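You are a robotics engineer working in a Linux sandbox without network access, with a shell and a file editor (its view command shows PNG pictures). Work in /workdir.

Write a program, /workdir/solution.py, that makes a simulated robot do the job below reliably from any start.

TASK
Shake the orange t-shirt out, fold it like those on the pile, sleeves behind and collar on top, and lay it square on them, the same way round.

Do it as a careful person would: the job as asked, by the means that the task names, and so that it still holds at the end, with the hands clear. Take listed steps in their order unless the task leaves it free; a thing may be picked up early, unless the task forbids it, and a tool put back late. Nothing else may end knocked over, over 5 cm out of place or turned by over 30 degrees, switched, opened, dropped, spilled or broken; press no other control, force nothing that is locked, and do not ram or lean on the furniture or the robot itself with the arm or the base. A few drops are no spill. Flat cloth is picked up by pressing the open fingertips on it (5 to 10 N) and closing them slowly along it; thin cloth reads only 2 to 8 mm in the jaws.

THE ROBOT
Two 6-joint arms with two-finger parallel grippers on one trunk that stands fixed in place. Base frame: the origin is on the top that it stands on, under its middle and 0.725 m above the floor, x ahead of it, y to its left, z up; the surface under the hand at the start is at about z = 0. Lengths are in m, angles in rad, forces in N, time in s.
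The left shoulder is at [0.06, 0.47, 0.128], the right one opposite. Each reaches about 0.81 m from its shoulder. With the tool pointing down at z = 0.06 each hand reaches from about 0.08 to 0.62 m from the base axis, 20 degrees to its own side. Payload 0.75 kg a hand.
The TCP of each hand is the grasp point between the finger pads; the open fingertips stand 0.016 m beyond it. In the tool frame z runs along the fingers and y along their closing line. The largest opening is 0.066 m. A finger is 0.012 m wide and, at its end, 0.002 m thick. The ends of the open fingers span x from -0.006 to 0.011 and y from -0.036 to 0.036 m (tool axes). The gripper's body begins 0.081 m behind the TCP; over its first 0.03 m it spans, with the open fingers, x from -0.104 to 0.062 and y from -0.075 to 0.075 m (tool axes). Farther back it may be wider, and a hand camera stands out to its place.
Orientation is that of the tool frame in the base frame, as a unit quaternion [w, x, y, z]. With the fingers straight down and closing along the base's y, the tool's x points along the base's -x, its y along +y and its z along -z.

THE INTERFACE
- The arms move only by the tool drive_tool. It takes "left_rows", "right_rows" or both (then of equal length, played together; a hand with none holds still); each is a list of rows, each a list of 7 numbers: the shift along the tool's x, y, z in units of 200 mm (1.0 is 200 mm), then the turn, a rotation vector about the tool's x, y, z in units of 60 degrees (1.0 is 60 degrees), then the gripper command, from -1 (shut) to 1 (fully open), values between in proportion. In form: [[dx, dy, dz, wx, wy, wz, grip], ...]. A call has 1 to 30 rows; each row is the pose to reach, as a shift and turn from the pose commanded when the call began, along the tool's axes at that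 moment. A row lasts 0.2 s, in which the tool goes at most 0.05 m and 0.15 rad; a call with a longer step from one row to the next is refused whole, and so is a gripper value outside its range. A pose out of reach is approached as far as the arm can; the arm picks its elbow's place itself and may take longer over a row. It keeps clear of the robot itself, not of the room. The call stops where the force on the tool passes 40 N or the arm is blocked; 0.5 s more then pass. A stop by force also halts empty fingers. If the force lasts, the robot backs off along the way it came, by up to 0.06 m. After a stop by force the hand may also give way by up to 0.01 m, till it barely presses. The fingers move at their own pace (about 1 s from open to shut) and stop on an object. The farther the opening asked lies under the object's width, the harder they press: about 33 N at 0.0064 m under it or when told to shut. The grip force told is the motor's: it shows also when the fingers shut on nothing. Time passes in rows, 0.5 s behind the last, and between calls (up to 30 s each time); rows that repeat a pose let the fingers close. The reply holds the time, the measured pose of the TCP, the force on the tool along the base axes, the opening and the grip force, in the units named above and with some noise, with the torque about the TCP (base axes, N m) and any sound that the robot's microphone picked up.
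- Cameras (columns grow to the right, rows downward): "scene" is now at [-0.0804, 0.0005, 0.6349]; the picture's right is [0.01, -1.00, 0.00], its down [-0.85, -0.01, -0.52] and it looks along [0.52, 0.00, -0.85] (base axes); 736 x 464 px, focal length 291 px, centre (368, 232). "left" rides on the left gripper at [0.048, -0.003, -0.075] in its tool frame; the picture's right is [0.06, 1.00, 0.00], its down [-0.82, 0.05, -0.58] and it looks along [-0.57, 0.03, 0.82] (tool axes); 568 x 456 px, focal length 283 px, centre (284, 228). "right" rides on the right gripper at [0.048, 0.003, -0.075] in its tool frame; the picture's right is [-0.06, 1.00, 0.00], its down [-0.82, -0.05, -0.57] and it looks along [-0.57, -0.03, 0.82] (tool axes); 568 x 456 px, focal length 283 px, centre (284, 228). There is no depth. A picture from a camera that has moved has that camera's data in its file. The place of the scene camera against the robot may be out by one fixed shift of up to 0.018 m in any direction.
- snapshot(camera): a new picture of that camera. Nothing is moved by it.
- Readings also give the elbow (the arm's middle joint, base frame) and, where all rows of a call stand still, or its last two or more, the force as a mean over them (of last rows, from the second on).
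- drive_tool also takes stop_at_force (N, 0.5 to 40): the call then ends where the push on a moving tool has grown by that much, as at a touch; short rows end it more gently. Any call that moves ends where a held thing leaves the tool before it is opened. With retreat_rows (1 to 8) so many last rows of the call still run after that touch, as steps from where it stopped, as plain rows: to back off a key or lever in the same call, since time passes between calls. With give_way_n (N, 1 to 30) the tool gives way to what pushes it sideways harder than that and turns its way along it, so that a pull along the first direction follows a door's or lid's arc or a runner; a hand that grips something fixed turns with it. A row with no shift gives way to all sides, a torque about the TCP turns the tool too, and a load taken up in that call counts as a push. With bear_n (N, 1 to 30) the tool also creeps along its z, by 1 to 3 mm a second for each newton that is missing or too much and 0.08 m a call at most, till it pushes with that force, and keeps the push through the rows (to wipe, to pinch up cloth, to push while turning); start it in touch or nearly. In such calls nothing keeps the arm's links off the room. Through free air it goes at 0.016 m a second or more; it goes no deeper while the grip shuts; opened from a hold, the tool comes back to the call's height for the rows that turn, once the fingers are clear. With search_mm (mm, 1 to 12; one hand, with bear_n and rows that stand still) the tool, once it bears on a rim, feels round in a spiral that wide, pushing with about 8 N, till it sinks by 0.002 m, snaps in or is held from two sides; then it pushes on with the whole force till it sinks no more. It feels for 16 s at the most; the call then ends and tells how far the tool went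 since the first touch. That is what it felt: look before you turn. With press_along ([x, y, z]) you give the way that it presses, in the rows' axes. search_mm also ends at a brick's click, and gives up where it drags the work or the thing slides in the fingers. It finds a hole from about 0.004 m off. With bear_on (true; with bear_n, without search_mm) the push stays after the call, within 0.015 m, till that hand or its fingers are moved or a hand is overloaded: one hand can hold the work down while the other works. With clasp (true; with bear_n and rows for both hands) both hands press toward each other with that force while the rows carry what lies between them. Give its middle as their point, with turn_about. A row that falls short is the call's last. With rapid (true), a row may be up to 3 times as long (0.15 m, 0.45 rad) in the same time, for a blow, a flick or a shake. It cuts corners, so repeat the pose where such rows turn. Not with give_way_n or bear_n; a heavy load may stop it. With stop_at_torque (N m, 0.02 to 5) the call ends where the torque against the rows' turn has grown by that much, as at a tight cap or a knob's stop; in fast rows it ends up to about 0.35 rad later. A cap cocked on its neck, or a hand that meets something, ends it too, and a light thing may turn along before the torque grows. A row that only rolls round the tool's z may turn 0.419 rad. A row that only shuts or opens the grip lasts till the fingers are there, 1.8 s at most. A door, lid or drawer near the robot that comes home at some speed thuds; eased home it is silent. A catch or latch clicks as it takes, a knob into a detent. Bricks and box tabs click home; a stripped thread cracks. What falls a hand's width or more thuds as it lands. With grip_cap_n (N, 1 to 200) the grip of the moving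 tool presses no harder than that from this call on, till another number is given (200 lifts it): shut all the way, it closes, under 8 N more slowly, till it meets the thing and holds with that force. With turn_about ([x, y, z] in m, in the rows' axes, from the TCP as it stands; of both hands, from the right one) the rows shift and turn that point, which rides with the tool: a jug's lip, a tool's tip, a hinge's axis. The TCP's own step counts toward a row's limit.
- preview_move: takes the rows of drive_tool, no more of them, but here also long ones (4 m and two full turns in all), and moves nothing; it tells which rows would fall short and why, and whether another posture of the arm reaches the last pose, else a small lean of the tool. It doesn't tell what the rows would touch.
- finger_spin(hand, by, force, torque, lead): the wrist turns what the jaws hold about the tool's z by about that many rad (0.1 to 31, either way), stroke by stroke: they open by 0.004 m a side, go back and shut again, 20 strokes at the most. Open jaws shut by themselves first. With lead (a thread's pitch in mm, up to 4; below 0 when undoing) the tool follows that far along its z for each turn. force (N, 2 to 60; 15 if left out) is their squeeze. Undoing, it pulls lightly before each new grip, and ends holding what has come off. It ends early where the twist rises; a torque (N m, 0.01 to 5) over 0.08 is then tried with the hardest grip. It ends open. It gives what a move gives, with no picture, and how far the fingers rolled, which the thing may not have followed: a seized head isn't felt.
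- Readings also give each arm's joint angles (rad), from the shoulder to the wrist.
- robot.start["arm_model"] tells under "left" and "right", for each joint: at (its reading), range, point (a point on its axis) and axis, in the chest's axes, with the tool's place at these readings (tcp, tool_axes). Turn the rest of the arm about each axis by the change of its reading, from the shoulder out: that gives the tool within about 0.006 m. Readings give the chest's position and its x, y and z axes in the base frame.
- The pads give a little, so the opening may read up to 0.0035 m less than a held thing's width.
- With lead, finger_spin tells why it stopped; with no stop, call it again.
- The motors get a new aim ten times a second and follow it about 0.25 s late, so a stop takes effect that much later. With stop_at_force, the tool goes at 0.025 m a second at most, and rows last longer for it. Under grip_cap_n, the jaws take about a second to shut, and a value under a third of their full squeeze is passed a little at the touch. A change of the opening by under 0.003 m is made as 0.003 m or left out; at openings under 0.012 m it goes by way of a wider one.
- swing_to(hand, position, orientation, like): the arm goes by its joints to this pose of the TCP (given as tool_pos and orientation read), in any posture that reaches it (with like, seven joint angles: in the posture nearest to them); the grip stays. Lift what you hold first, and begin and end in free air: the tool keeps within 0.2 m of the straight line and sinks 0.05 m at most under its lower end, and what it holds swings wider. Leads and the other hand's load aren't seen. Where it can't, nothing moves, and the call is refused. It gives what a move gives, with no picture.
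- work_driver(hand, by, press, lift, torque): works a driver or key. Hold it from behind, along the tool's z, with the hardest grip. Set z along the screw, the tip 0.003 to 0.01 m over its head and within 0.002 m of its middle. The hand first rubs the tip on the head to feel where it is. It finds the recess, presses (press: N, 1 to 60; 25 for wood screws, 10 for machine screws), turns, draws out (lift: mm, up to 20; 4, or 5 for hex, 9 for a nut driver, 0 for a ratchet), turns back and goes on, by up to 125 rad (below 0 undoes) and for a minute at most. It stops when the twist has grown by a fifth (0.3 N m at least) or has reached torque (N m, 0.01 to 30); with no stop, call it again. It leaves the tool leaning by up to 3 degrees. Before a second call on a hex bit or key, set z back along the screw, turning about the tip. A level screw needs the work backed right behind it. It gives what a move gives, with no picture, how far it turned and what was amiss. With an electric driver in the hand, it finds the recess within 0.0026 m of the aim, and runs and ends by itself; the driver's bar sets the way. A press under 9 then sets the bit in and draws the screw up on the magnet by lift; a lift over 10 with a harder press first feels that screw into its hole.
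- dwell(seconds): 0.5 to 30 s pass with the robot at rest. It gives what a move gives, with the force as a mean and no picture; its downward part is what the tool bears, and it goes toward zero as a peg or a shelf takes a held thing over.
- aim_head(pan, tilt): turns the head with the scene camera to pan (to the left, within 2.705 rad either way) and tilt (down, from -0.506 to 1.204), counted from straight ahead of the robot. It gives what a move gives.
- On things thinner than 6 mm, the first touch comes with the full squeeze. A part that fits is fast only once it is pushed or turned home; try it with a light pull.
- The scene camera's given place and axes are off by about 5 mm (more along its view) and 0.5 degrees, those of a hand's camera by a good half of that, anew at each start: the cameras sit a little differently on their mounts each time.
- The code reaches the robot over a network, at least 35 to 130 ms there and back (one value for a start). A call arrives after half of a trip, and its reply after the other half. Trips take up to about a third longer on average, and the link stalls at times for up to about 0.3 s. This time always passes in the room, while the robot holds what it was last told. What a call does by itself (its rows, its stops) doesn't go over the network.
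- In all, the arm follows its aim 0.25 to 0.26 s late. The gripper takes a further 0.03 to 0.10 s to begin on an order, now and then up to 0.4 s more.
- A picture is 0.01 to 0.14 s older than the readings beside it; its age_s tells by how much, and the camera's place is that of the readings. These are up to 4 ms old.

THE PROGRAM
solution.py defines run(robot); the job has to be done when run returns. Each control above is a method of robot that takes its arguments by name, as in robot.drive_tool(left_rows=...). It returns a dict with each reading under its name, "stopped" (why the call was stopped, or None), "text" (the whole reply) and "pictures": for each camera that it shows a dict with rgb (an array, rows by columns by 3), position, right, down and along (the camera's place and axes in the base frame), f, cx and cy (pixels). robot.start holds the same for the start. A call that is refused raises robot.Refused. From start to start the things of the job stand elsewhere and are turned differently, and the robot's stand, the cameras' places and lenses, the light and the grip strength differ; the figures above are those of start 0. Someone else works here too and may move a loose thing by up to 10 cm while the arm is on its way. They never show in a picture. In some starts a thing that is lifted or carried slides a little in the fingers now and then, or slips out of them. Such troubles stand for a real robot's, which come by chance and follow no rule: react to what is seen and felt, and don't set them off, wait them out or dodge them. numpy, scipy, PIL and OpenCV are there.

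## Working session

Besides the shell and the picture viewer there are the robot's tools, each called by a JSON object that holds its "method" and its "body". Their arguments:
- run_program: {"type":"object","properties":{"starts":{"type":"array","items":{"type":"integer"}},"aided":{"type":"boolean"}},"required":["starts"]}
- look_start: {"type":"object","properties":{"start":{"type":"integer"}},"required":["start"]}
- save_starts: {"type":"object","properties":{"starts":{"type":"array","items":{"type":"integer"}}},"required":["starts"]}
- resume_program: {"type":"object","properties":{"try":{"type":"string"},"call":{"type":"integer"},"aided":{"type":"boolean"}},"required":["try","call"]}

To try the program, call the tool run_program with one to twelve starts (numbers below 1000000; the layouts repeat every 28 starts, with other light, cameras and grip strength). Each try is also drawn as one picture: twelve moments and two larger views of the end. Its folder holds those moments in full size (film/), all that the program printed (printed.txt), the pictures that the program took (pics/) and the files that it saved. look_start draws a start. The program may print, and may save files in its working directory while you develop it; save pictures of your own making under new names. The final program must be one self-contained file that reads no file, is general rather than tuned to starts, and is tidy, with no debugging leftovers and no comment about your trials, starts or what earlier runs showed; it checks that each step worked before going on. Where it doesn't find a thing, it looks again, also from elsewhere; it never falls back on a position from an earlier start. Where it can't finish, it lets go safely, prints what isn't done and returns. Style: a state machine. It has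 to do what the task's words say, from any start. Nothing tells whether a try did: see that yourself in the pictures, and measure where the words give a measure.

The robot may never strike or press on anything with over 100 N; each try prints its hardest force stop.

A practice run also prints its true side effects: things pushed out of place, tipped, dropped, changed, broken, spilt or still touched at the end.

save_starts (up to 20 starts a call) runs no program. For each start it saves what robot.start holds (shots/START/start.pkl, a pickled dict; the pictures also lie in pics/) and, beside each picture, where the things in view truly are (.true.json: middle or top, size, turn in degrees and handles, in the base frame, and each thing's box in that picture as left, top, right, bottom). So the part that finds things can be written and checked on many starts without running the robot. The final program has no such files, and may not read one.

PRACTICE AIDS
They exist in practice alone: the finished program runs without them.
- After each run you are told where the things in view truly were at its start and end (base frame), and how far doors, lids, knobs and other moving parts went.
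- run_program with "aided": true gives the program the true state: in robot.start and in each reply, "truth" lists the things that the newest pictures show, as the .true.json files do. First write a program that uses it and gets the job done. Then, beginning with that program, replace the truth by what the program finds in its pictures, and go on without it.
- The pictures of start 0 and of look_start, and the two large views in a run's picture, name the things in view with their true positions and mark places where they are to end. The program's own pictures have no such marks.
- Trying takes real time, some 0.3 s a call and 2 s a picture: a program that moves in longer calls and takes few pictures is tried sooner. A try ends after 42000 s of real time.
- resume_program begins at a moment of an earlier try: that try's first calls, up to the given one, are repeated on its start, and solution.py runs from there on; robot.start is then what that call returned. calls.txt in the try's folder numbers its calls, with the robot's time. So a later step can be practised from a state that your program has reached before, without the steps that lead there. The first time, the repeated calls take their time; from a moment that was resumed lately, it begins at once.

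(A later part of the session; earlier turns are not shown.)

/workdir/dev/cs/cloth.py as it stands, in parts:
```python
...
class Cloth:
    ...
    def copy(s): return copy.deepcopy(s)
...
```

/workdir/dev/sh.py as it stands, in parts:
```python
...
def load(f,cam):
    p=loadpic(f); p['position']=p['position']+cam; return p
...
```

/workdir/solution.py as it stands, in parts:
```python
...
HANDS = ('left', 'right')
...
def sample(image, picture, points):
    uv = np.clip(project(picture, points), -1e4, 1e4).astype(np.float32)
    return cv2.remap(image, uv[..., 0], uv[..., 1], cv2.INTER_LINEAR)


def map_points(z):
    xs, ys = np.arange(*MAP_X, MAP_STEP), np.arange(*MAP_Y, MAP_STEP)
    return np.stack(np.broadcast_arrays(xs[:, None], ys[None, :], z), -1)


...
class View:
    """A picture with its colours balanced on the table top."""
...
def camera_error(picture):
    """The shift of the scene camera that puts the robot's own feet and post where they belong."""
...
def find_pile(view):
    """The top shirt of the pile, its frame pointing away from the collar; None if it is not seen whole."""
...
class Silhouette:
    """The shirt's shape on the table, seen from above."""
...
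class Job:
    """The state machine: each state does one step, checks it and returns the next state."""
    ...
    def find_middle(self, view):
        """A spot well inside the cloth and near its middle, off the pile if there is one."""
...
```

```bash
cd /workdir/dev; cat > t15.py <<'E'
from util import *
exec(open('/workdir/solution.py').read())
ims=[]
for s in range(500,520):
    st=pickle.load(open(f'/workdir/shots/{s}/start.pkl','rb')); p=st['pictures']['scene']; T=json.load(open(f'/workdir/shots/{s}/pics/000_scene.true.json'))
    T=T if isinstance(T,list) else T.get('things',T)
    c=camera_error(p); v=View(dict(p,position=p['position']+c)); pile=find_pile(v)
    teal=[x for x in T if 'teal' in x['name']]; o=[x for x in T if 'orange' in x['name']][0]
    J=Job.__new__(Job); J.pile=pile; m=J.find_middle(v) if pile else None
    sh=Silhouette(v,[.04]); om=sample(v.orange,v.picture,map_points(.04))[sh.mask>0]
    hands=[]
    for h in HANDS:
        r,g,b=cv2.split(cv2.GaussianBlur(st['pictures'][h]['rgb'].astype('f4'),(0,0),1.2)); q=(r-g)/(r+g+b+20); hands.append((round(float(np.median(q)),2),round(float(np.percentile(q,99.5)),2)))
    print(s,'cam',(1e3*c).round(),'pile',pile and ((1e3*(pile.frame.origin-teal[0]['centre'][:2])).round() if teal else pile.frame.origin.round(3),round(math.degrees(pile.frame.yaw),1),round(pile.width,3),round(pile.length,3)),'mid',m is not None and (1e3*(m-o['centre'][:2])).round(),'area',round(len(sh.points)*4e-6,4),'orange',np.percentile(om,[10,50]).round(2),hands)
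    im=p['rgb'].copy(); im[v.orange>.11]=im[v.orange>.11]//2+np.array([127,0,127],'u1'); ims.append(cv2.resize(im[...,::-1],None,fx=.5,fy=.5,interpolation=cv2.INTER_AREA))
cv2.imwrite('o.png',np.vstack([np.hstack(ims[i:i+5]) for i in range(0,20,5)]))
E
python3 t15.py 2>&1 | sed 's/array//g' | cut -c1-230
```

```text
500 cam [-15.   6.   8.] pile (([ 0.485, -0.06 ]), 45.0, np.float64(0.194), np.float64(0.219)) mid [ 8. -1.] area 0.0273 orange [0.2  0.25] [(-0.0, 0.08), (0.0, 0.02)]
501 cam [ 2. -3. -3.] pile (([ 0.484, -0.06 ]), 44.7, np.float64(0.194), np.float64(0.219)) mid [ 8. -3.] area 0.0271 orange [0.2  0.25] [(-0.01, 0.23), (0.0, 0.03)]
502 cam [-9. -2.  5.] pile (([ 0.484, -0.13 ]), 44.8, np.float64(0.195), np.float64(0.219)) mid [ 5. -4.] area 0.0274 orange [0.21 0.25] [(-0.02, 0.07), (0.0, 0.04)]
503 cam [-8. -0.  9.] pile (([ 0.482, -0.127]), 45.6, np.float64(0.197), np.float64(0.217)) mid [ 5. -3.] area 0.027 orange [0.2  0.25] [(-0.02, 0.24), (-0.02, 0.01)]
504 cam [-7.  3.  2.] pile (([ 0.484, -0.129]), 45.2, np.float64(0.196), np.float64(0.217)) mid [7. 0.] area 0.027 orange [0.21 0.25] [(-0.0, 0.25), (-0.02, -0.0)]
505 cam [4. 6. 1.] pile (([ 0.483, -0.054]), 45.5, np.float64(0.194), np.float64(0.217)) mid [ 7. -1.] area 0.0266 orange [0.2  0.24] [(-0.01, 0.07), (-0.01, 0.01)]
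506 cam [-1. -2. -1.] pile (([ 0.483, -0.127]), 44.8, np.float64(0.198), np.float64(0.218)) mid [8. 0.] area 0.027 orange [0.21 0.25] [(-0.03, 0.05), (-0.02, 0.01)]
507 cam [-4.  9. -6.] pile (([ 0.479, -0.123]), 38.9, np.float64(0.188), np.float64(0.218)) mid [6. 1.] area 0.0265 orange [0.2  0.24] [(-0.01, 0.08), (-0.01, 0.03)]
508 cam [-7. -7.  7.] pile (([ 0.48 , -0.132]), 45.0, np.float64(0.192), np.float64(0.216)) mid [ 7. -3.] area 0.0268 orange [0.2  0.25] [(-0.01, 0.25), (0.01, 0.04)]
509 cam [ 7. -7. -0.] pile (([ 0.484, -0.059]), 45.1, np.float64(0.192), np.float64(0.22)) mid [ 7. -3.] area 0.0275 orange [0.2  0.25] [(0.01, 0.13), (0.01, 0.02)]
510 cam [-1.  2. -0.] pile (([ 0.445, -0.089]), 45.2, np.float64(0.192), np.float64(0.215)) mid [7. 0.] area 0.0266 orange [0.2  0.24] [(-0.01, 0.07), (0.04, 0.08)]
511 cam [-2. -5.  2.] pile (([ 0.484, -0.058]), 45.1, np.float64(0.192), np.float64(0.219)) mid [ 6. -4.] area 0.0279 orange [0.2  0.25] [(-0.0, 0.25), (0.0, 0.03)]
512 cam [5. 5. 9.] pile (([ 0.485, -0.129]), 46.4, np.float64(0.195), np.float64(0.215)) mid [ 7. -5.] area 0.0274 orange [0.21 0.25] [(-0.01, 0.07), (-0.01, 0.01)]
513 cam [ 2.  1. -7.] pile (([ 0.485, -0.122]), 45.4, np.float64(0.195), np.float64(0.216)) mid [ 6. -3.] area 0.027 orange [0.21 0.25] [(-0.01, 0.08), (0.03, 0.06)]
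514 cam [ 5. -4. -0.] pile (([ 0.478, -0.058]), 45.0, np.float64(0.191), np.float64(0.215)) mid [ 6. -1.] area 0.0266 orange [0.2  0.24] [(-0.01, 0.08), (0.02, 0.04)]
515 cam [-4. -9. -5.] pile (([ 0.487, -0.058]), 44.9, np.float64(0.195), np.float64(0.221)) mid [ 7. -1.] area 0.0276 orange [0.2  0.25] [(0.01, 0.1), (0.02, 0.04)]
516 cam [-6. -4. -2.] pile (([ 0.513, -0.093]), 44.7, np.float64(0.195), np.float64(0.216)) mid [ 5. -3.] area 0.0272 orange [0.19 0.24] [(-0.01, 0.24), (0.0, 0.03)]
517 cam [ 3.  5. 10.] pile (([ 0.48 , -0.056]), 45.1, np.float64(0.192), np.float64(0.217)) mid [7. 1.] area 0.0271 orange [0.21 0.25] [(0.02, 0.27), (0.02, 0.03)]
518 cam [-10.   5.   9.] pile (([ 0.484, -0.127]), 45.0, np.float64(0.198), np.float64(0.218)) mid [ 5. -5.] area 0.0271 orange [0.2  0.24] [(-0.01, 0.08), (-0.03, -0.01)]
519 cam [-2.  2. -3.] pile (([ 0.483, -0.128]), 45.2, np.float64(0.194), np.float64(0.217)) mid [ 5. -4.] area 0.0272 orange [0.21 0.25] [(0.0, 0.25), (0.01, 0.03)]
```

View /workdir/dev/o.png

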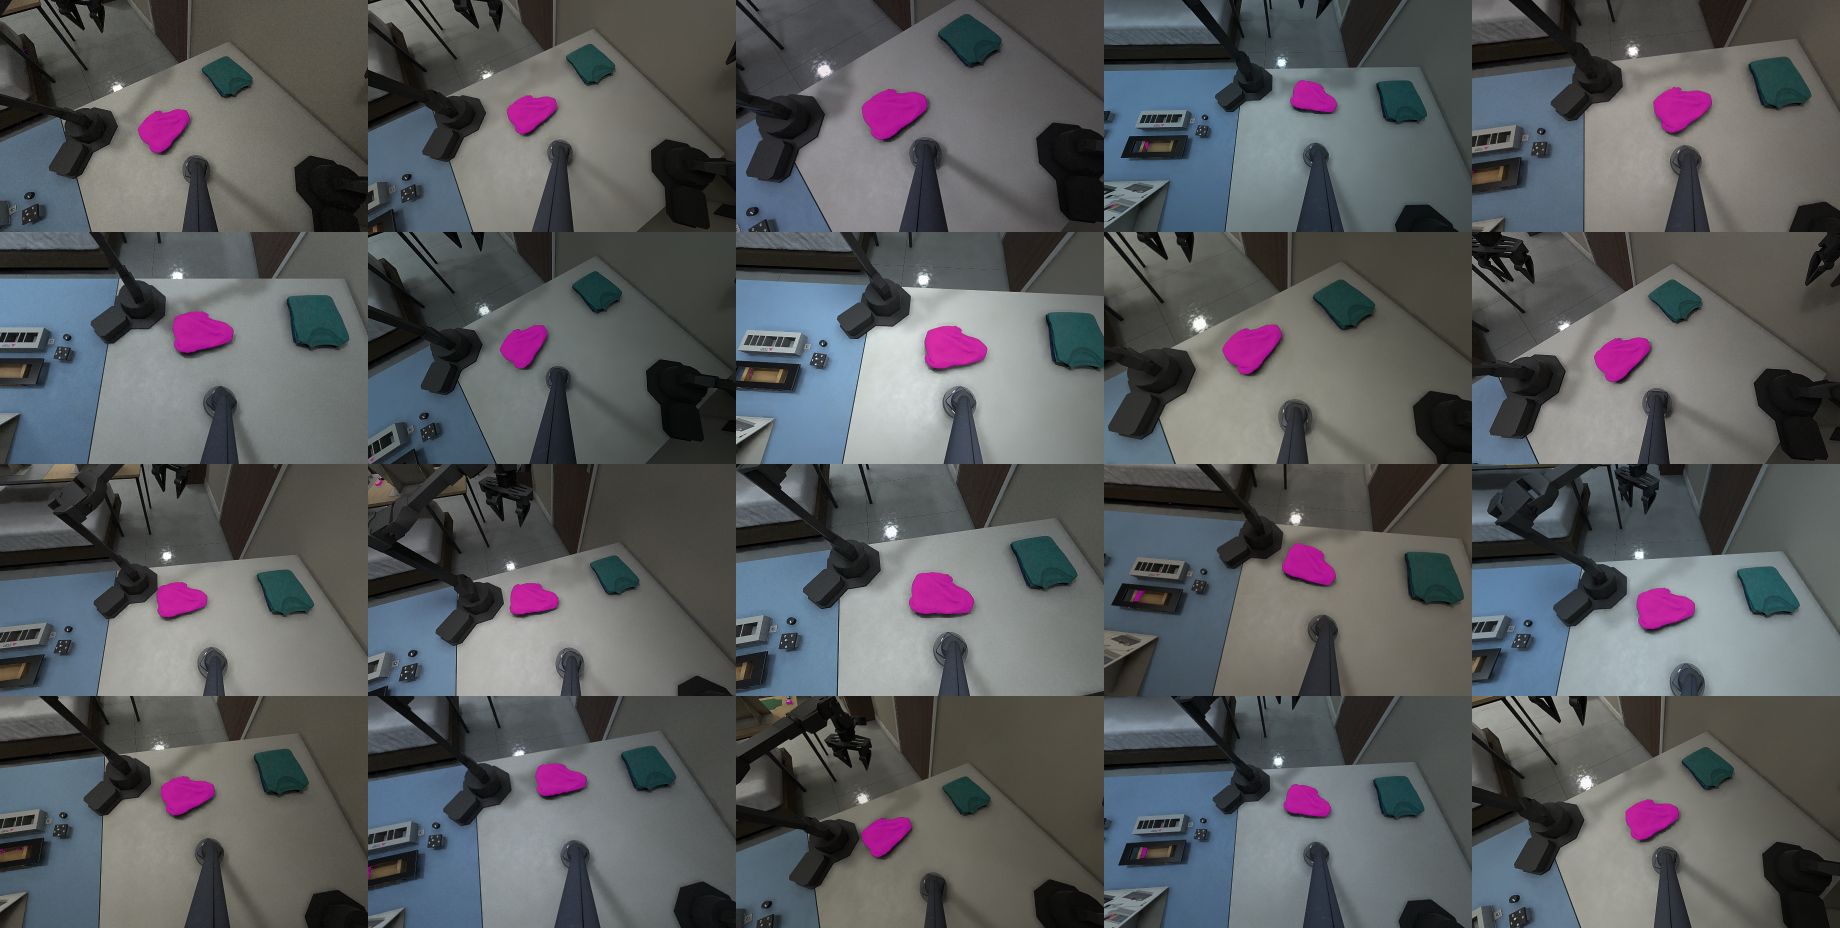

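```bash
cd /workdir; ls; ls dev; wc -l solution.py; ls runs | tail -20; nproc; free -g
```

```text
dev
pics
runs
shots
solution.py
start0
base0.py
build.sh
cal.py
carve.py
cs
div.py
dry.py
e1.py
e2.py
e3.py
e4.py
e5.py
e6.py
e7.py
endm.py
fake.py
final.sh
fitting.py
fitting_013.py
fitting_018.py
fitting_019.py
fitting_020.py
fitting_021.py
fr.py
hang.py
harness.py
head.py
ids.py
job.py
job_015.py
job_016.py
job_017.py
job_018.py
job_019.py
job_020.py
job_021.py
kin.py
lag.py
lib.py
lib_013.py
lib_015.py
lib_016.py
lib_018.py
lib_019.py
lib_020.py
lib_021.py
m1.py
m2.py
m3.py
m4.py
m5.py
m6.py
mont.py
o.png
o1.png
o2.png
ov.py
pw.py
rel.py
see.py
see_018.py
see_019.py
see_020.py
see_021.py
sh.py
sheet.py
sheet0.png
sheet1.png
sho.py
syn.py
t1.py
t10.py
t11.py
t12.py
t13.py
t14.py
t15.py
t2.py
t3.py
t4.py
t5.py
t6.py
t7.py
t8.py
t9.py
util.py
variants.py
yk.pkl
yk.py
yk2.py
yk3.py
992 solution.py
020_start22
020_start23
020_start24
020_start27
020_start3
020_start4
020_start7
020_start9
021_start1
021_start12
021_start15
021_start16
021_start17
021_start18
021_start19
021_start2
021_start20
021_start21
021_start25
021_start26
2
               total        used        free      shared  buff/cache   available
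Mem:               3           0           3           0           0           3
Swap:              0           0           0
```

```bash
cd /workdir; sed -n 1,520p solution.py
```

```text
"""Shakes a t-shirt out, folds it and lays it on a pile of folded ones.

Hanging the shirt from one hand after the other finds its tips. From them the hands work their way to two
holds on the line of the first side fold, at the hem and at the shoulder. Laying the shirt there and back
from these holds folds both sides and sleeves under. The strip is then pinched at its middle, so that it
hangs folded in half, and is drawn over the pile. Lengths are in m, angles in rad.
"""
import math
from collections import namedtuple

import cv2
import numpy as np
from scipy.ndimage import binary_fill_holes, map_coordinates
from scipy.optimize import least_squares
from scipy.spatial.transform import Rotation

HANDS = ('left', 'right')
OTHER = {'left': 'right', 'right': 'left'}
SIDE = {'left': 1.0, 'right': -1.0}
SHOULDER = {'left': np.array([0.06, 0.47, 0.128]), 'right': np.array([0.06, -0.47, 0.128])}
WRIST_TO_TCP = 0.2
WRIST_REACH = 0.58
TIP = 0.016
FULL_OPENING = 0.066
PRESS_CREEP = 0.0025    # a soft arm stretches by this much when it presses down
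DOWN = Rotation.from_matrix(np.diag([-1.0, 1.0, -1.0]))
UP = np.array([0.0, 0.0, 1.0])


class Trouble(Exception):
    """A step did not work; the state machine lets go and looks again."""


def unit(v):
    return np.asarray(v, float) / max(np.linalg.norm(v), 1e-9)


def direction(angle):
    return np.array([math.cos(angle), math.sin(angle)])


def bearing(v):
    return math.atan2(v[1], v[0])


def wrap(angle, period=2 * math.pi):
    return (angle + period / 2) % period - period / 2


def at(xy, z):
    return np.array([xy[0], xy[1], z], float)


# ---------------------------------------------------------------- arms

class Pose(namedtuple('Pose', 'p heading lean')):
    """TCP place, heading of the hand (across its closing line) and lean of the fingers."""

    def rotation(self):
        return (Rotation.from_rotvec([self.lean[1], -self.lean[0], 0.0])
                * Rotation.from_euler('z', self.heading) * DOWN)

    def wrist(self):
        return self.p - WRIST_TO_TCP * self.rotation().apply(UP)

    def tips(self):
        return self.p + TIP * self.rotation().apply(UP)

    def moved(self, shift):
        return Pose(self.p + shift, self.heading, self.lean)

    def blend(self, other, t):
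        return Pose(*(a + t * (b - a) for a, b in zip(self, other)))

    @staticmethod
    def of(p, rotation, near):
        z = rotation.apply(UP)
        lean = unit(z[:2]) * math.acos(np.clip(-z[2], -1, 1))
        twist = Rotation.from_rotvec([lean[1], -lean[0], 0.0]).inv() * rotation * DOWN.inv()
        return Pose(np.array(p, float), near + wrap(twist.as_rotvec()[2] - near), lean)


def outward(hand, p):
    return bearing(np.asarray(p)[:2] - SHOULDER[hand][:2])


def nearest_heading(hand, p, line):
    """The heading along a line that asks the least turn of the wrist."""
    return outward(hand, p) + wrap(line - outward(hand, p), math.pi)


def pose_for(hand, p, heading=None, level=False, least=0.0, lean=(0.0, 0.0)):
    """The most upright pose that reaches p; with level, both fingertips are equally high."""
    p = np.asarray(p, float)
    radial = outward(hand, p)
    heading = radial if heading is None else heading
    way = direction(nearest_heading(hand, p, heading) if level else radial)
    leans = lean + np.arange(least, 1.6, 0.02)[:, None] * way
    angles = np.linalg.norm(leans, axis=1, keepdims=True)
    wrists = p - WRIST_TO_TCP * np.hstack([leans * np.sinc(angles / math.pi), -np.cos(angles)])
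    spans = np.linalg.norm(wrists - SHOULDER[hand], axis=1)
    return Pose(p, heading, leans[np.argmax(spans <= max(WRIST_REACH, spans.min()))])


def tips_at(hand, point, heading, lean):
    """The pose that puts the fingertips at a point."""
    pose = pose_for(hand, point + TIP * UP, heading, lean=lean)
    return pose_for(hand, point - TIP * pose.rotation().apply(UP), heading, lean=lean)


def stretched(middle, line, span, z, inward=0.3, lean=(0.0, 0.0), twist=(0.0, 0.0), rise=0.0):
    """Both hands facing each other on a line; its bearing and its rise run from the right hand to the left."""
    way = direction(line)
    headings = np.add((line - math.pi, line), twist)
    return {h: tips_at(h, at(middle, z) + SIDE[h] / 2 * at(span * way, rise), heading, tilt - SIDE[h] * bow * way)
            for h, heading, bow, tilt in zip(HANDS, headings, np.broadcast_to(inward, 2), np.broadcast_to(lean, (2, 2)))}


def through(*steps):
    return {h: [step[h] for step in steps] for h in steps[0]}


# Balls (x, y, z, radius) in the tool frame that together enclose a hand.
HAND_BALLS = np.array([(0, 0, -0.005, 0.02), (0, 0, -0.045, 0.035), (0, 0.043, -0.1, 0.034), (0, -0.043, -0.1, 0.034),
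                       (-0.078, 0, -0.12, 0.034), (0.045, 0, -0.08, 0.02), (0, 0, -0.15, 0.04), (0, 0, -0.2, 0.04)])
LINK = 0.303
POST_RADIUS = 0.025


def hull(hand, pose):
    """The centres and radii of balls that enclose a hand and its forearm."""
    reach = pose.wrist() - SHOULDER[hand]
    rise = unit(np.cross(np.cross(reach, UP), reach)) * math.sqrt(max(LINK ** 2 - reach @ reach / 4, 0.0))
    forearm = np.linspace(SHOULDER[hand] + reach / 2 + rise, pose.wrist(), 6)
    centres = np.vstack([pose.p + pose.rotation().apply(HAND_BALLS[:, :3]), forearm])
    return centres, np.append(HAND_BALLS[:, 3], np.full(len(forearm), 0.04))


def clearance(poses):
    """The least gap between the two arms, and between either and the camera's post."""
    (a, ra), (b, rb) = (hull(h, poses[h]) for h in HANDS)
    between = np.linalg.norm(a[:, None] - b, axis=2) - ra[:, None] - rb
    post = np.linalg.norm(np.vstack([a, b])[:, :2], axis=1) - np.append(ra, rb) - POST_RADIUS
    return min(between.min(), post.min())


def grip_value(opening):
    return float(np.clip(2 * opening / FULL_OPENING - 1, -1, 1))


class Arms:
    """Moves the hands through absolute poses by keeping track of the commanded ones."""

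    def __init__(self, robot):
        self.robot = robot
        self.reading = dict(robot.start)
        self.pose = {h: self.measured(h) for h in HANDS}
        self.opening = {h: FULL_OPENING if self.width(h) > 0.03 else 0.0 for h in HANDS}

    def measured(self, hand):
        w, x, y, z = self.reading[hand + '_orientation']
        p = self.reading[hand + '_tool_pos']
        return Pose.of(p, Rotation.from_quat([x, y, z, w]), outward(hand, p))

    def width(self, hand):
        return self.reading[hand + '_width']

    def holds(self, hand):
        return self.opening[hand] == 0 and 0.001 <= self.width(hand) < 0.03

    def span(self):
        """The distance between the fingertips of the two hands."""
        return np.linalg.norm(self.pose['left'].tips() - self.pose['right'].tips())

    def raised(self, hand, by, shift=(0.0, 0.0)):
        pose = self.pose[hand]
        return pose_for(hand, pose.p + at(shift, by), pose.heading, lean=pose.lean)

    def call(self, rows, **options):
        """One drive_tool call; rows maps a hand to its (pose, opening) list."""
        arguments = {}
        for hand, path in rows.items():
            origin, back = self.pose[hand].p, self.pose[hand].rotation().inv()
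            arguments[hand + '_rows'] = [
                [*map(float, back.apply(q.p - origin) / 0.2),
                 *map(float, (back * q.rotation()).as_rotvec() / (math.pi / 3)), grip_value(opening)]
                for q, opening in path]
        reply = self.robot.drive_tool(**arguments, **options)
        self.reading.update(reply)
        for hand, path in rows.items():
            self.pose[hand], self.opening[hand] = path[-1]
            now = self.measured(hand)
            if reply['stopped']:
                self.pose[hand] = now
            elif 'bear_n' in options:
                self.pose[hand] = Pose(now.p - 0.004 * UP, *self.pose[hand][1:])
            elif np.linalg.norm(now.p - self.pose[hand].p) > 0.025:
                self.pose[hand] = now
        return reply['stopped']

    def move(self, speed=0.24, opening=None, jaws_first=False, **routes):
        """Takes each named hand through its poses; both pass their n-th pose together."""
        routes = {h: list(r) if isinstance(r, list) else [r] for h, r in routes.items()}
        count = max(map(len, routes.values()))
        routes = {h: r + r[-1:] * (count - len(r)) for h, r in routes.items()}
        opening = {h: (opening or {}).get(h, self.opening[h]) for h in routes}
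        step = 0.2 * speed
        turn = min(0.42, max(0.14, 3.3 * step))
        rapid = step > 0.049
        if not rapid:
            turn = 0.14
        rows, last = {h: [(self.pose[h], opening[h])] * jaws_first for h in routes}, dict(self.pose)
        for k in range(count):
            n = max(max(np.linalg.norm(r[k].p - last[h].p) / step,
                        (abs(r[k].heading - last[h].heading) + np.linalg.norm(r[k].lean - last[h].lean)) / turn)
                    for h, r in routes.items())
            n = max(1, math.ceil(n))
            for h, r in routes.items():
                rows[h] += [(last[h].blend(r[k], (i + 1) / n), opening[h]) for i in range(n)]
                last[h] = r[k]
        total = len(next(iter(rows.values())))
        gaps = [clearance({**self.pose, **{h: r[i][0] for h, r in rows.items()}}) for i in range(total)]
        if min(gaps) < min(0.004, clearance(self.pose) - 0.002):
            raise Trouble('no room for the hand')
        for i in range(0, total, 30):
            stop = self.call({h: r[i:i + 30] for h, r in rows.items()}, **({'rapid': True} if rapid else {}))
            if stop:
                raise Trouble(stop)

    def follow(self, speed, slack, **poses):
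        """Moves on to these poses, aiming beyond them by what the soft joints trail, except along slack."""
        lags = {h: self.pose[h].p - self.measured(h).p for h in poses}
        common = np.mean(list(lags.values()), axis=0)
        self.move(speed, **{h: q.moved(0.85 * (lags[h] - (lags[h] - common) @ slack * slack)) for h, q in poses.items()})

    def set_jaws(self, opening, *hands):
        for _ in range(3):
            if not self.call({h: [(self.pose[h], opening)] for h in hands}):
                break

    def shake(self, hands, stroke, times):
        rows = {}
        for h in hands:
            rest = self.pose[h]
            rows[h] = [(q, 0.0) for q in [rest.moved(stroke), rest] * times + [rest]]
        stop = self.call(rows, rapid=True)
        if stop:
            raise Trouble(stop)

    def pinch(self, hands, force=6.0):
        """Presses the open fingertips on the cloth under them and closes them slowly."""
        opening = self.opening[hands[0]]
        down = unit(sum(self.pose[h].rotation().inv().apply(-UP) for h in hands)).tolist()
        openings = [opening] * 4 + list(np.linspace(opening, 0, 5))
        aims = {}
        for hand in hands:
            pose = self.pose[hand]
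            lag = (pose.p - self.measured(hand).p)[:2]
            aims[hand] = pose.moved(at(lag - PRESS_CREEP * direction(outward(hand, pose.p)), 0.0))
        if self.call({h: [(aims[h], k) for k in openings] for h in hands}, bear_n=force, press_along=down):
            self.set_jaws(0.0, *hands)


# ---------------------------------------------------------------- pictures

MAP_STEP = 0.002
MAP_X = (-0.25, 0.8)
MAP_Y = (-0.6, 0.6)
PILE_HEIGHT = 0.042


def project(picture, points):
    d = np.asarray(points, float) - picture['position']
    depth = np.maximum(d @ picture['along'], 1e-6)
    return np.stack([picture['cx'] - 0.5 + picture['f'] * (d @ picture['right']) / depth,
                     picture['cy'] - 0.5 + picture['f'] * (d @ picture['down']) / depth], -1)


def sample(image, picture, points):
    uv = np.clip(project(picture, points), -1e4, 1e4).astype(np.float32)
    return cv2.remap(image, uv[..., 0], uv[..., 1], cv2.INTER_LINEAR)


def map_points(z):
    xs, ys = np.arange(*MAP_X, MAP_STEP), np.arange(*MAP_Y, MAP_STEP)
    return np.stack(np.broadcast_arrays(xs[:, None], ys[None, :], z), -1)


def cell_to_xy(rows, columns):
    return np.stack([MAP_X[0] + MAP_STEP * np.asarray(rows), MAP_Y[0] + MAP_STEP * np.asarray(columns)], -1)


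class View:
    """A picture with its colours balanced on the table top."""

    def __init__(self, picture):
        self.picture = picture
        rgb = picture['rgb'].astype(np.float32)
        near = sample(rgb, picture, map_points(0.0)[150:330:4, 170:430:4]).reshape(-1, 3)
        grey = near[(near.max(1) < 1.45 * near.min(1))]
        grey = grey[grey.sum(1) > np.median(grey.sum(1))] if len(grey) > 20 else np.full((1, 3), 140.0)
        self.rgb = rgb / np.median(grey, 0).astype(np.float32)
        r, g, b = cv2.split(cv2.GaussianBlur(self.rgb, (0, 0), 0.6))
        self.orange = (r - g) / (r + g + b + 0.12)
        self.teal = (g - r) / (r + g + b + 0.12)
        self.yellow = (g - b) / (r + g + b + 0.12)
        self.shade = np.log(r + 0.01)

    def patch(self, image, frame, across, along, z):
        """One of this view's images on a level rectangle of a frame."""
        ts = np.stack(np.meshgrid(np.arange(*across, MAP_STEP), np.arange(*along, MAP_STEP)), -1)
        return sample(image, self.picture, np.dstack([frame.xy(ts), np.full(ts.shape[:2], z)]))

    def shows_print(self, frame, along, z):
        """Whether the print of the shirt's front shows near the middle line of a frame."""
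        yellow, orange = (self.patch(image, frame, (-0.05, 0.05), along, z) for image in (self.yellow, self.orange))
        return np.sum((yellow > 0.15) & (orange < 0.15) & (orange > -0.03)) * MAP_STEP ** 2 > 1.5e-4

    def creases(self, frame, across, along, z):
        """The area of the sharp dark lines in the cloth on a rectangle."""
        shade, orange = (self.patch(image, frame, across, along, z) for image in (self.shade, self.orange))
        cloth = cv2.erode((orange > 0.8 * np.median(orange)).astype(np.uint8), np.ones((7, 7), np.uint8))
        shade = np.where(cloth, shade, np.median(shade))
        dark = cv2.GaussianBlur(shade, (0, 0), 6) - cv2.GaussianBlur(shade, (0, 0), 1.2) > 0.12
        return np.sum(dark * cloth) * MAP_STEP ** 2

    def cloth_mask(self, heights):
        """The cells of the map that look orange at each of these heights."""
        mask = np.all([sample(self.orange, self.picture, map_points(z)) > 0.11 for z in heights], axis=0)
        mask = cv2.morphologyEx(mask.astype(np.uint8), cv2.MORPH_OPEN, np.ones((2, 2), np.uint8))
        _, labels, stats, _ = cv2.connectedComponentsWithStats(mask)
        keep = stats[:, cv2.CC_STAT_AREA] > 120
        keep[0] = False
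        return keep[labels].astype(np.uint8)

    def pile_mask(self):
        """The cells of the map that show the top shirt of the pile."""
        mask = (sample(self.teal, self.picture, map_points(0.9 * PILE_HEIGHT)) > 0.09).astype(np.uint8)
        return cv2.morphologyEx(mask, cv2.MORPH_OPEN, np.ones((5, 5), np.uint8))

    def cloth_points(self, z=0.004):
        return cell_to_xy(*np.nonzero(self.cloth_mask([z])))

    def hanging_length(self, p):
        """How far the cloth hangs below the point p; 0 if nothing hangs there."""
        zs = np.arange(min(p[2] - 0.06, 0.42), -0.02, -0.005)
        across = np.arange(-0.08, 0.08, 0.004)
        sheet = np.stack(np.broadcast_arrays(p[0], p[1] + across[None, :], zs[:, None]), -1)
        filled = (sample(self.orange, self.picture, sheet) > 0.11).any(1)
        if not filled[:8].any():
            return 0.0
        gaps = np.nonzero(~filled & (np.arange(len(zs)) > np.argmax(filled)))[0]
        return p[2] - (zs[gaps[0]] if len(gaps) else 0.0)


class Frame(namedtuple('Frame', 'origin yaw')):
    """Axes on the table: s runs along yaw, t to the right of it."""

    def axes(self):
        return np.array([direction(self.yaw - math.pi / 2), direction(self.yaw)])

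    def xy(self, *ts):
        return self.origin + np.asarray(ts[0] if len(ts) == 1 else ts, float) @ self.axes()

    def local(self, xy):
        return (np.asarray(xy)[..., :2] - self.origin) @ self.axes().T


def along_lines(lines, step):
    """Points and left-hand normals along polygonal lines."""
    points, normals = [], []
    for corners in map(np.array, lines):
        for a, b in zip(corners, corners[1:]):
            n = max(1, round(np.linalg.norm(b - a) / step))
            points += [a + (b - a) * (i + 0.5) / n for i in range(n)]
            normals += [unit([a[1] - b[1], b[0] - a[0]])] * n
    return np.array(points), np.array(normals)


FOOT_EDGE = np.array([(0.168, 0.48), (0.168, 0.441), (0.103, 0.376), (0.016, 0.376), (-0.028, 0.422)])
POST_EDGE = [np.array([0.004, 0.0]) + 0.0545 * direction(a) for a in np.radians(np.arange(130, -131, -10))]


def camera_error(picture):
    """The shift of the scene camera that puts the robot's own feet and post where they belong."""
    points, normals = along_lines((FOOT_EDGE, FOOT_EDGE[::-1] * [1, -1], POST_EDGE), 0.008)
    shade = np.log(cv2.GaussianBlur(picture['rgb'].astype(np.float32).mean(2), (0, 0), 0.6) + 10)
    best = np.zeros(3)
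    for span, step in ((0.027, 0.003), (0.004, 0.001)):
        steps = np.arange(-span, span + 1e-6, step)
        shifts = best + np.stack(np.meshgrid(steps, steps, steps), -1).reshape(-1, 3)
        outer, inner = (sample(shade, picture, np.pad(points + k * normals, ((0, 0), (0, 1))) - shifts[:, None])
                        for k in (0.003, -0.003))
        score = np.tanh((outer - inner) / 0.6).mean(1) - 40 * shifts[:, 2] ** 2
        best = shifts[np.argmax(score)]
    return best


PILE_SIZE = (0.192, 0.218)
Pile = namedtuple('Pile', 'frame width length')


def find_pile(view):
    """The top shirt of the pile, its frame pointing away from the collar; None if it is not seen whole."""
    for contour in cv2.findContours(view.pile_mask(), cv2.RETR_EXTERNAL, cv2.CHAIN_APPROX_NONE)[0]:
        if not 0.03 < cv2.contourArea(contour) * MAP_STEP ** 2 < 0.06:
            continue
        edge = cell_to_xy(contour[:, 0, 1], contour[:, 0, 0])

        def box(yaw):
            return np.percentile(Frame(np.zeros(2), yaw).local(edge), [5, 95], axis=0)

        yaw = min(np.radians(np.arange(0, 90, 0.5)), key=lambda a: np.prod(np.diff(box(a), axis=0)))
        if np.diff(np.diff(box(yaw), axis=0)[0]) < 0:
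            yaw += math.pi / 2
        low, high = box(yaw)
        if np.abs(high - low - PILE_SIZE).max() > 0.02:
            continue
        frame = Frame(Frame(np.zeros(2), yaw).xy((low + high) / 2), yaw)
        t, s = frame.local(edge).T
        middle, sides = abs(t) < 0.02, [(abs(s) < 0.065) & (k * t > 0) for k in (-1, 1)]
        if s[middle & (s > 0)].mean() < -s[middle & (s < 0)].mean():
            yaw += math.pi
        yaw -= np.mean([np.polyfit(s[side], t[side], 1)[0] for side in sides])
        return Pile(Frame(frame.origin, wrap(yaw)), *(high - low))
    return None


# Stretches of the flat shirt's outline, as (t, s): t across it, s toward the collar, which ends at s = 0.
NECK_LINE = [(-0.066, -0.012), (-0.053, 0.0), (-0.03, -0.01), (0.0, -0.0135), (0.03, -0.01), (0.053, 0.0), (0.066, -0.012)]
SHOULDER_LINE = [(0.066, -0.014), (0.147, -0.057), (0.165, -0.071)]
CUFF_LINE = [(0.228, -0.156), (0.203, -0.188)]
CORNER_LINE = [(0.155, -0.32), (0.153, -0.424), (-0.02, -0.424)]

Match = namedtuple('Match', 'frame quality')
Band = namedtuple('Band', 'frame widths length ragged')
Packet = namedtuple('Packet', 'offset excess flaw fill')


class Silhouette:
    """The shirt's shape on the table, seen from above."""

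    def __init__(self, view, heights=(0.004,)):
        self.mask = binary_fill_holes(view.cloth_mask(heights)).astype(np.uint8)
        inner, outer = (cv2.distanceTransform(m, cv2.DIST_L2, 5) for m in (self.mask, 1 - self.mask))
        self.field = cv2.GaussianBlur(np.where(self.mask, inner - 0.5, 0.5 - outer) * MAP_STEP, (0, 0), 0.8)
        self.points = cell_to_xy(*np.nonzero(self.mask))

    def depth(self, xy):
        """How far inside the cloth these points lie; negative outside."""
        cells = (np.asarray(xy, float) - (MAP_X[0], MAP_Y[0])) / MAP_STEP
        return map_coordinates(self.field, cells.reshape(-1, 2).T, order=1, mode='nearest').reshape(cells.shape[:-1])

    def edge(self, start, way):
        """The last point of cloth on a ray."""
        ray = np.asarray(start) + np.arange(0, 0.5, 0.001)[:, None] * unit(way)
        inside = np.nonzero(self.depth(ray) > 0)[0]
        if not len(inside):
            raise Trouble('the cloth is not where its outline says')
        return ray[inside[-1]]

    def band(self, guess, half):
        """The cloth as a straight band, measured from half before to half behind the origin of a rough frame."""
        stations = np.linspace(-half, half, 9)
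        sides = np.array([[guess.local(self.edge(guess.xy(0, s), k * guess.axes()[0]))[0] for k in (-1, 1)]
                          for s in stations])
        slope, offset = np.polyfit(stations, sides.mean(1), 1)
        frame = Frame(guess.xy(offset, 0), guess.yaw - slope)
        widths = np.diff(sides)[:, 0]
        t, s = frame.local(self.points).T
        low, high = np.percentile(s, [0.3, 99.7])
        return Band(Frame(frame.xy(0, (low + high) / 2), frame.yaw), widths, high - low, abs(t).max() - np.median(widths) / 2)

    def match(self, lines, yaw, spread, near, within):
        """The best place for clockwise stretches of outline whose middle lies near a point."""
        points, normals = along_lines(lines, 0.006)
        middle = points.mean(0)
        coarse = cv2.GaussianBlur(self.mask.astype(np.float32), (0, 0), 1.5)[::2, ::2]
        cells = cell_to_xy(*(2 * np.indices(coarse.shape)))
        allowed = np.linalg.norm(cells - near, axis=-1) < within
        size = int(np.linalg.norm(points - middle, axis=1).max() / (2 * MAP_STEP)) + 5
        best = (-1.0, None, None)
        for angle in yaw + np.linspace(-spread, spread, 2 * int(spread / 0.06) + 1):
            kernel = np.zeros((2 * size + 1, 2 * size + 1), np.float32)
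            for offset in (-0.009, -0.004, 0.004, 0.009):
                spots = Frame(np.zeros(2), angle).xy(points - middle + offset * normals) / (2 * MAP_STEP)
                np.add.at(kernel, tuple(np.round(spots).astype(int).T + size), -np.sign(offset))
            score = cv2.filter2D(coarse, -1, kernel, borderType=cv2.BORDER_CONSTANT) * allowed
            k = np.unravel_index(np.argmax(score), score.shape)
            if score[k] > best[0]:
                best = (score[k], cells[k], angle)

        def misfit(q):
            return self.depth(Frame(q[:2], q[2]).xy(points - middle))

        q = least_squares(misfit, [*best[1], best[2]], loss='cauchy', f_scale=0.003, x_scale=[1, 1, 8],
                          diff_step=None, max_nfev=25).x
        frame = Frame(Frame(q[:2], q[2]).xy(-middle), q[2])
        inner, outer = (self.depth(frame.xy(points + k * normals)) for k in (-0.006, 0.006))
        return Match(frame, float(np.mean((inner > 0) & (outer < 0))))


def hand_error(picture, tips, shape):
    """How far the fingertips truly lie from where they are read, by the cloth's outline in the hand's camera."""
    r, g, b = cv2.split(cv2.GaussianBlur(picture['rgb'].astype(np.float32), (0, 0), 1.2))
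    cloth = cv2.morphologyEx(((r - g) / (r + g + b + 20) > 0.15).astype(np.uint8), cv2.MORPH_OPEN, np.ones((5, 5)))
    table = (g > 0.5 * np.percentile(g, 97)) & (cloth == 0)
    outline = cloth - cv2.erode(cloth, np.ones((3, 3)))
    v, u = np.nonzero(outline * cv2.dilate(table.astype(np.uint8), np.ones((9, 9))))
    rays = picture['along'] + (np.outer(u + 0.5 - picture['cx'], picture['right'])
                               + np.outer(v + 0.5 - picture['cy'], picture['down'])) / picture['f']

    def hits(q):
        turn = Rotation.from_rotvec(q[3:])
        eye, ways = tips + q[:3] + turn.apply(picture['position'] - tips), turn.apply(rays)
        return eye[:2] + ways[:, :2] * (0.004 - eye[2]) / np.minimum(ways[:, 2:], -0.01)

    if len(rays) > 100:
        rays = rays[(np.linalg.norm(hits(np.zeros(6)) - tips[:2], axis=1) < 0.16) & (abs(shape.depth(hits(np.zeros(6)))) < 0.03)]
    if len(rays) < 100:
```

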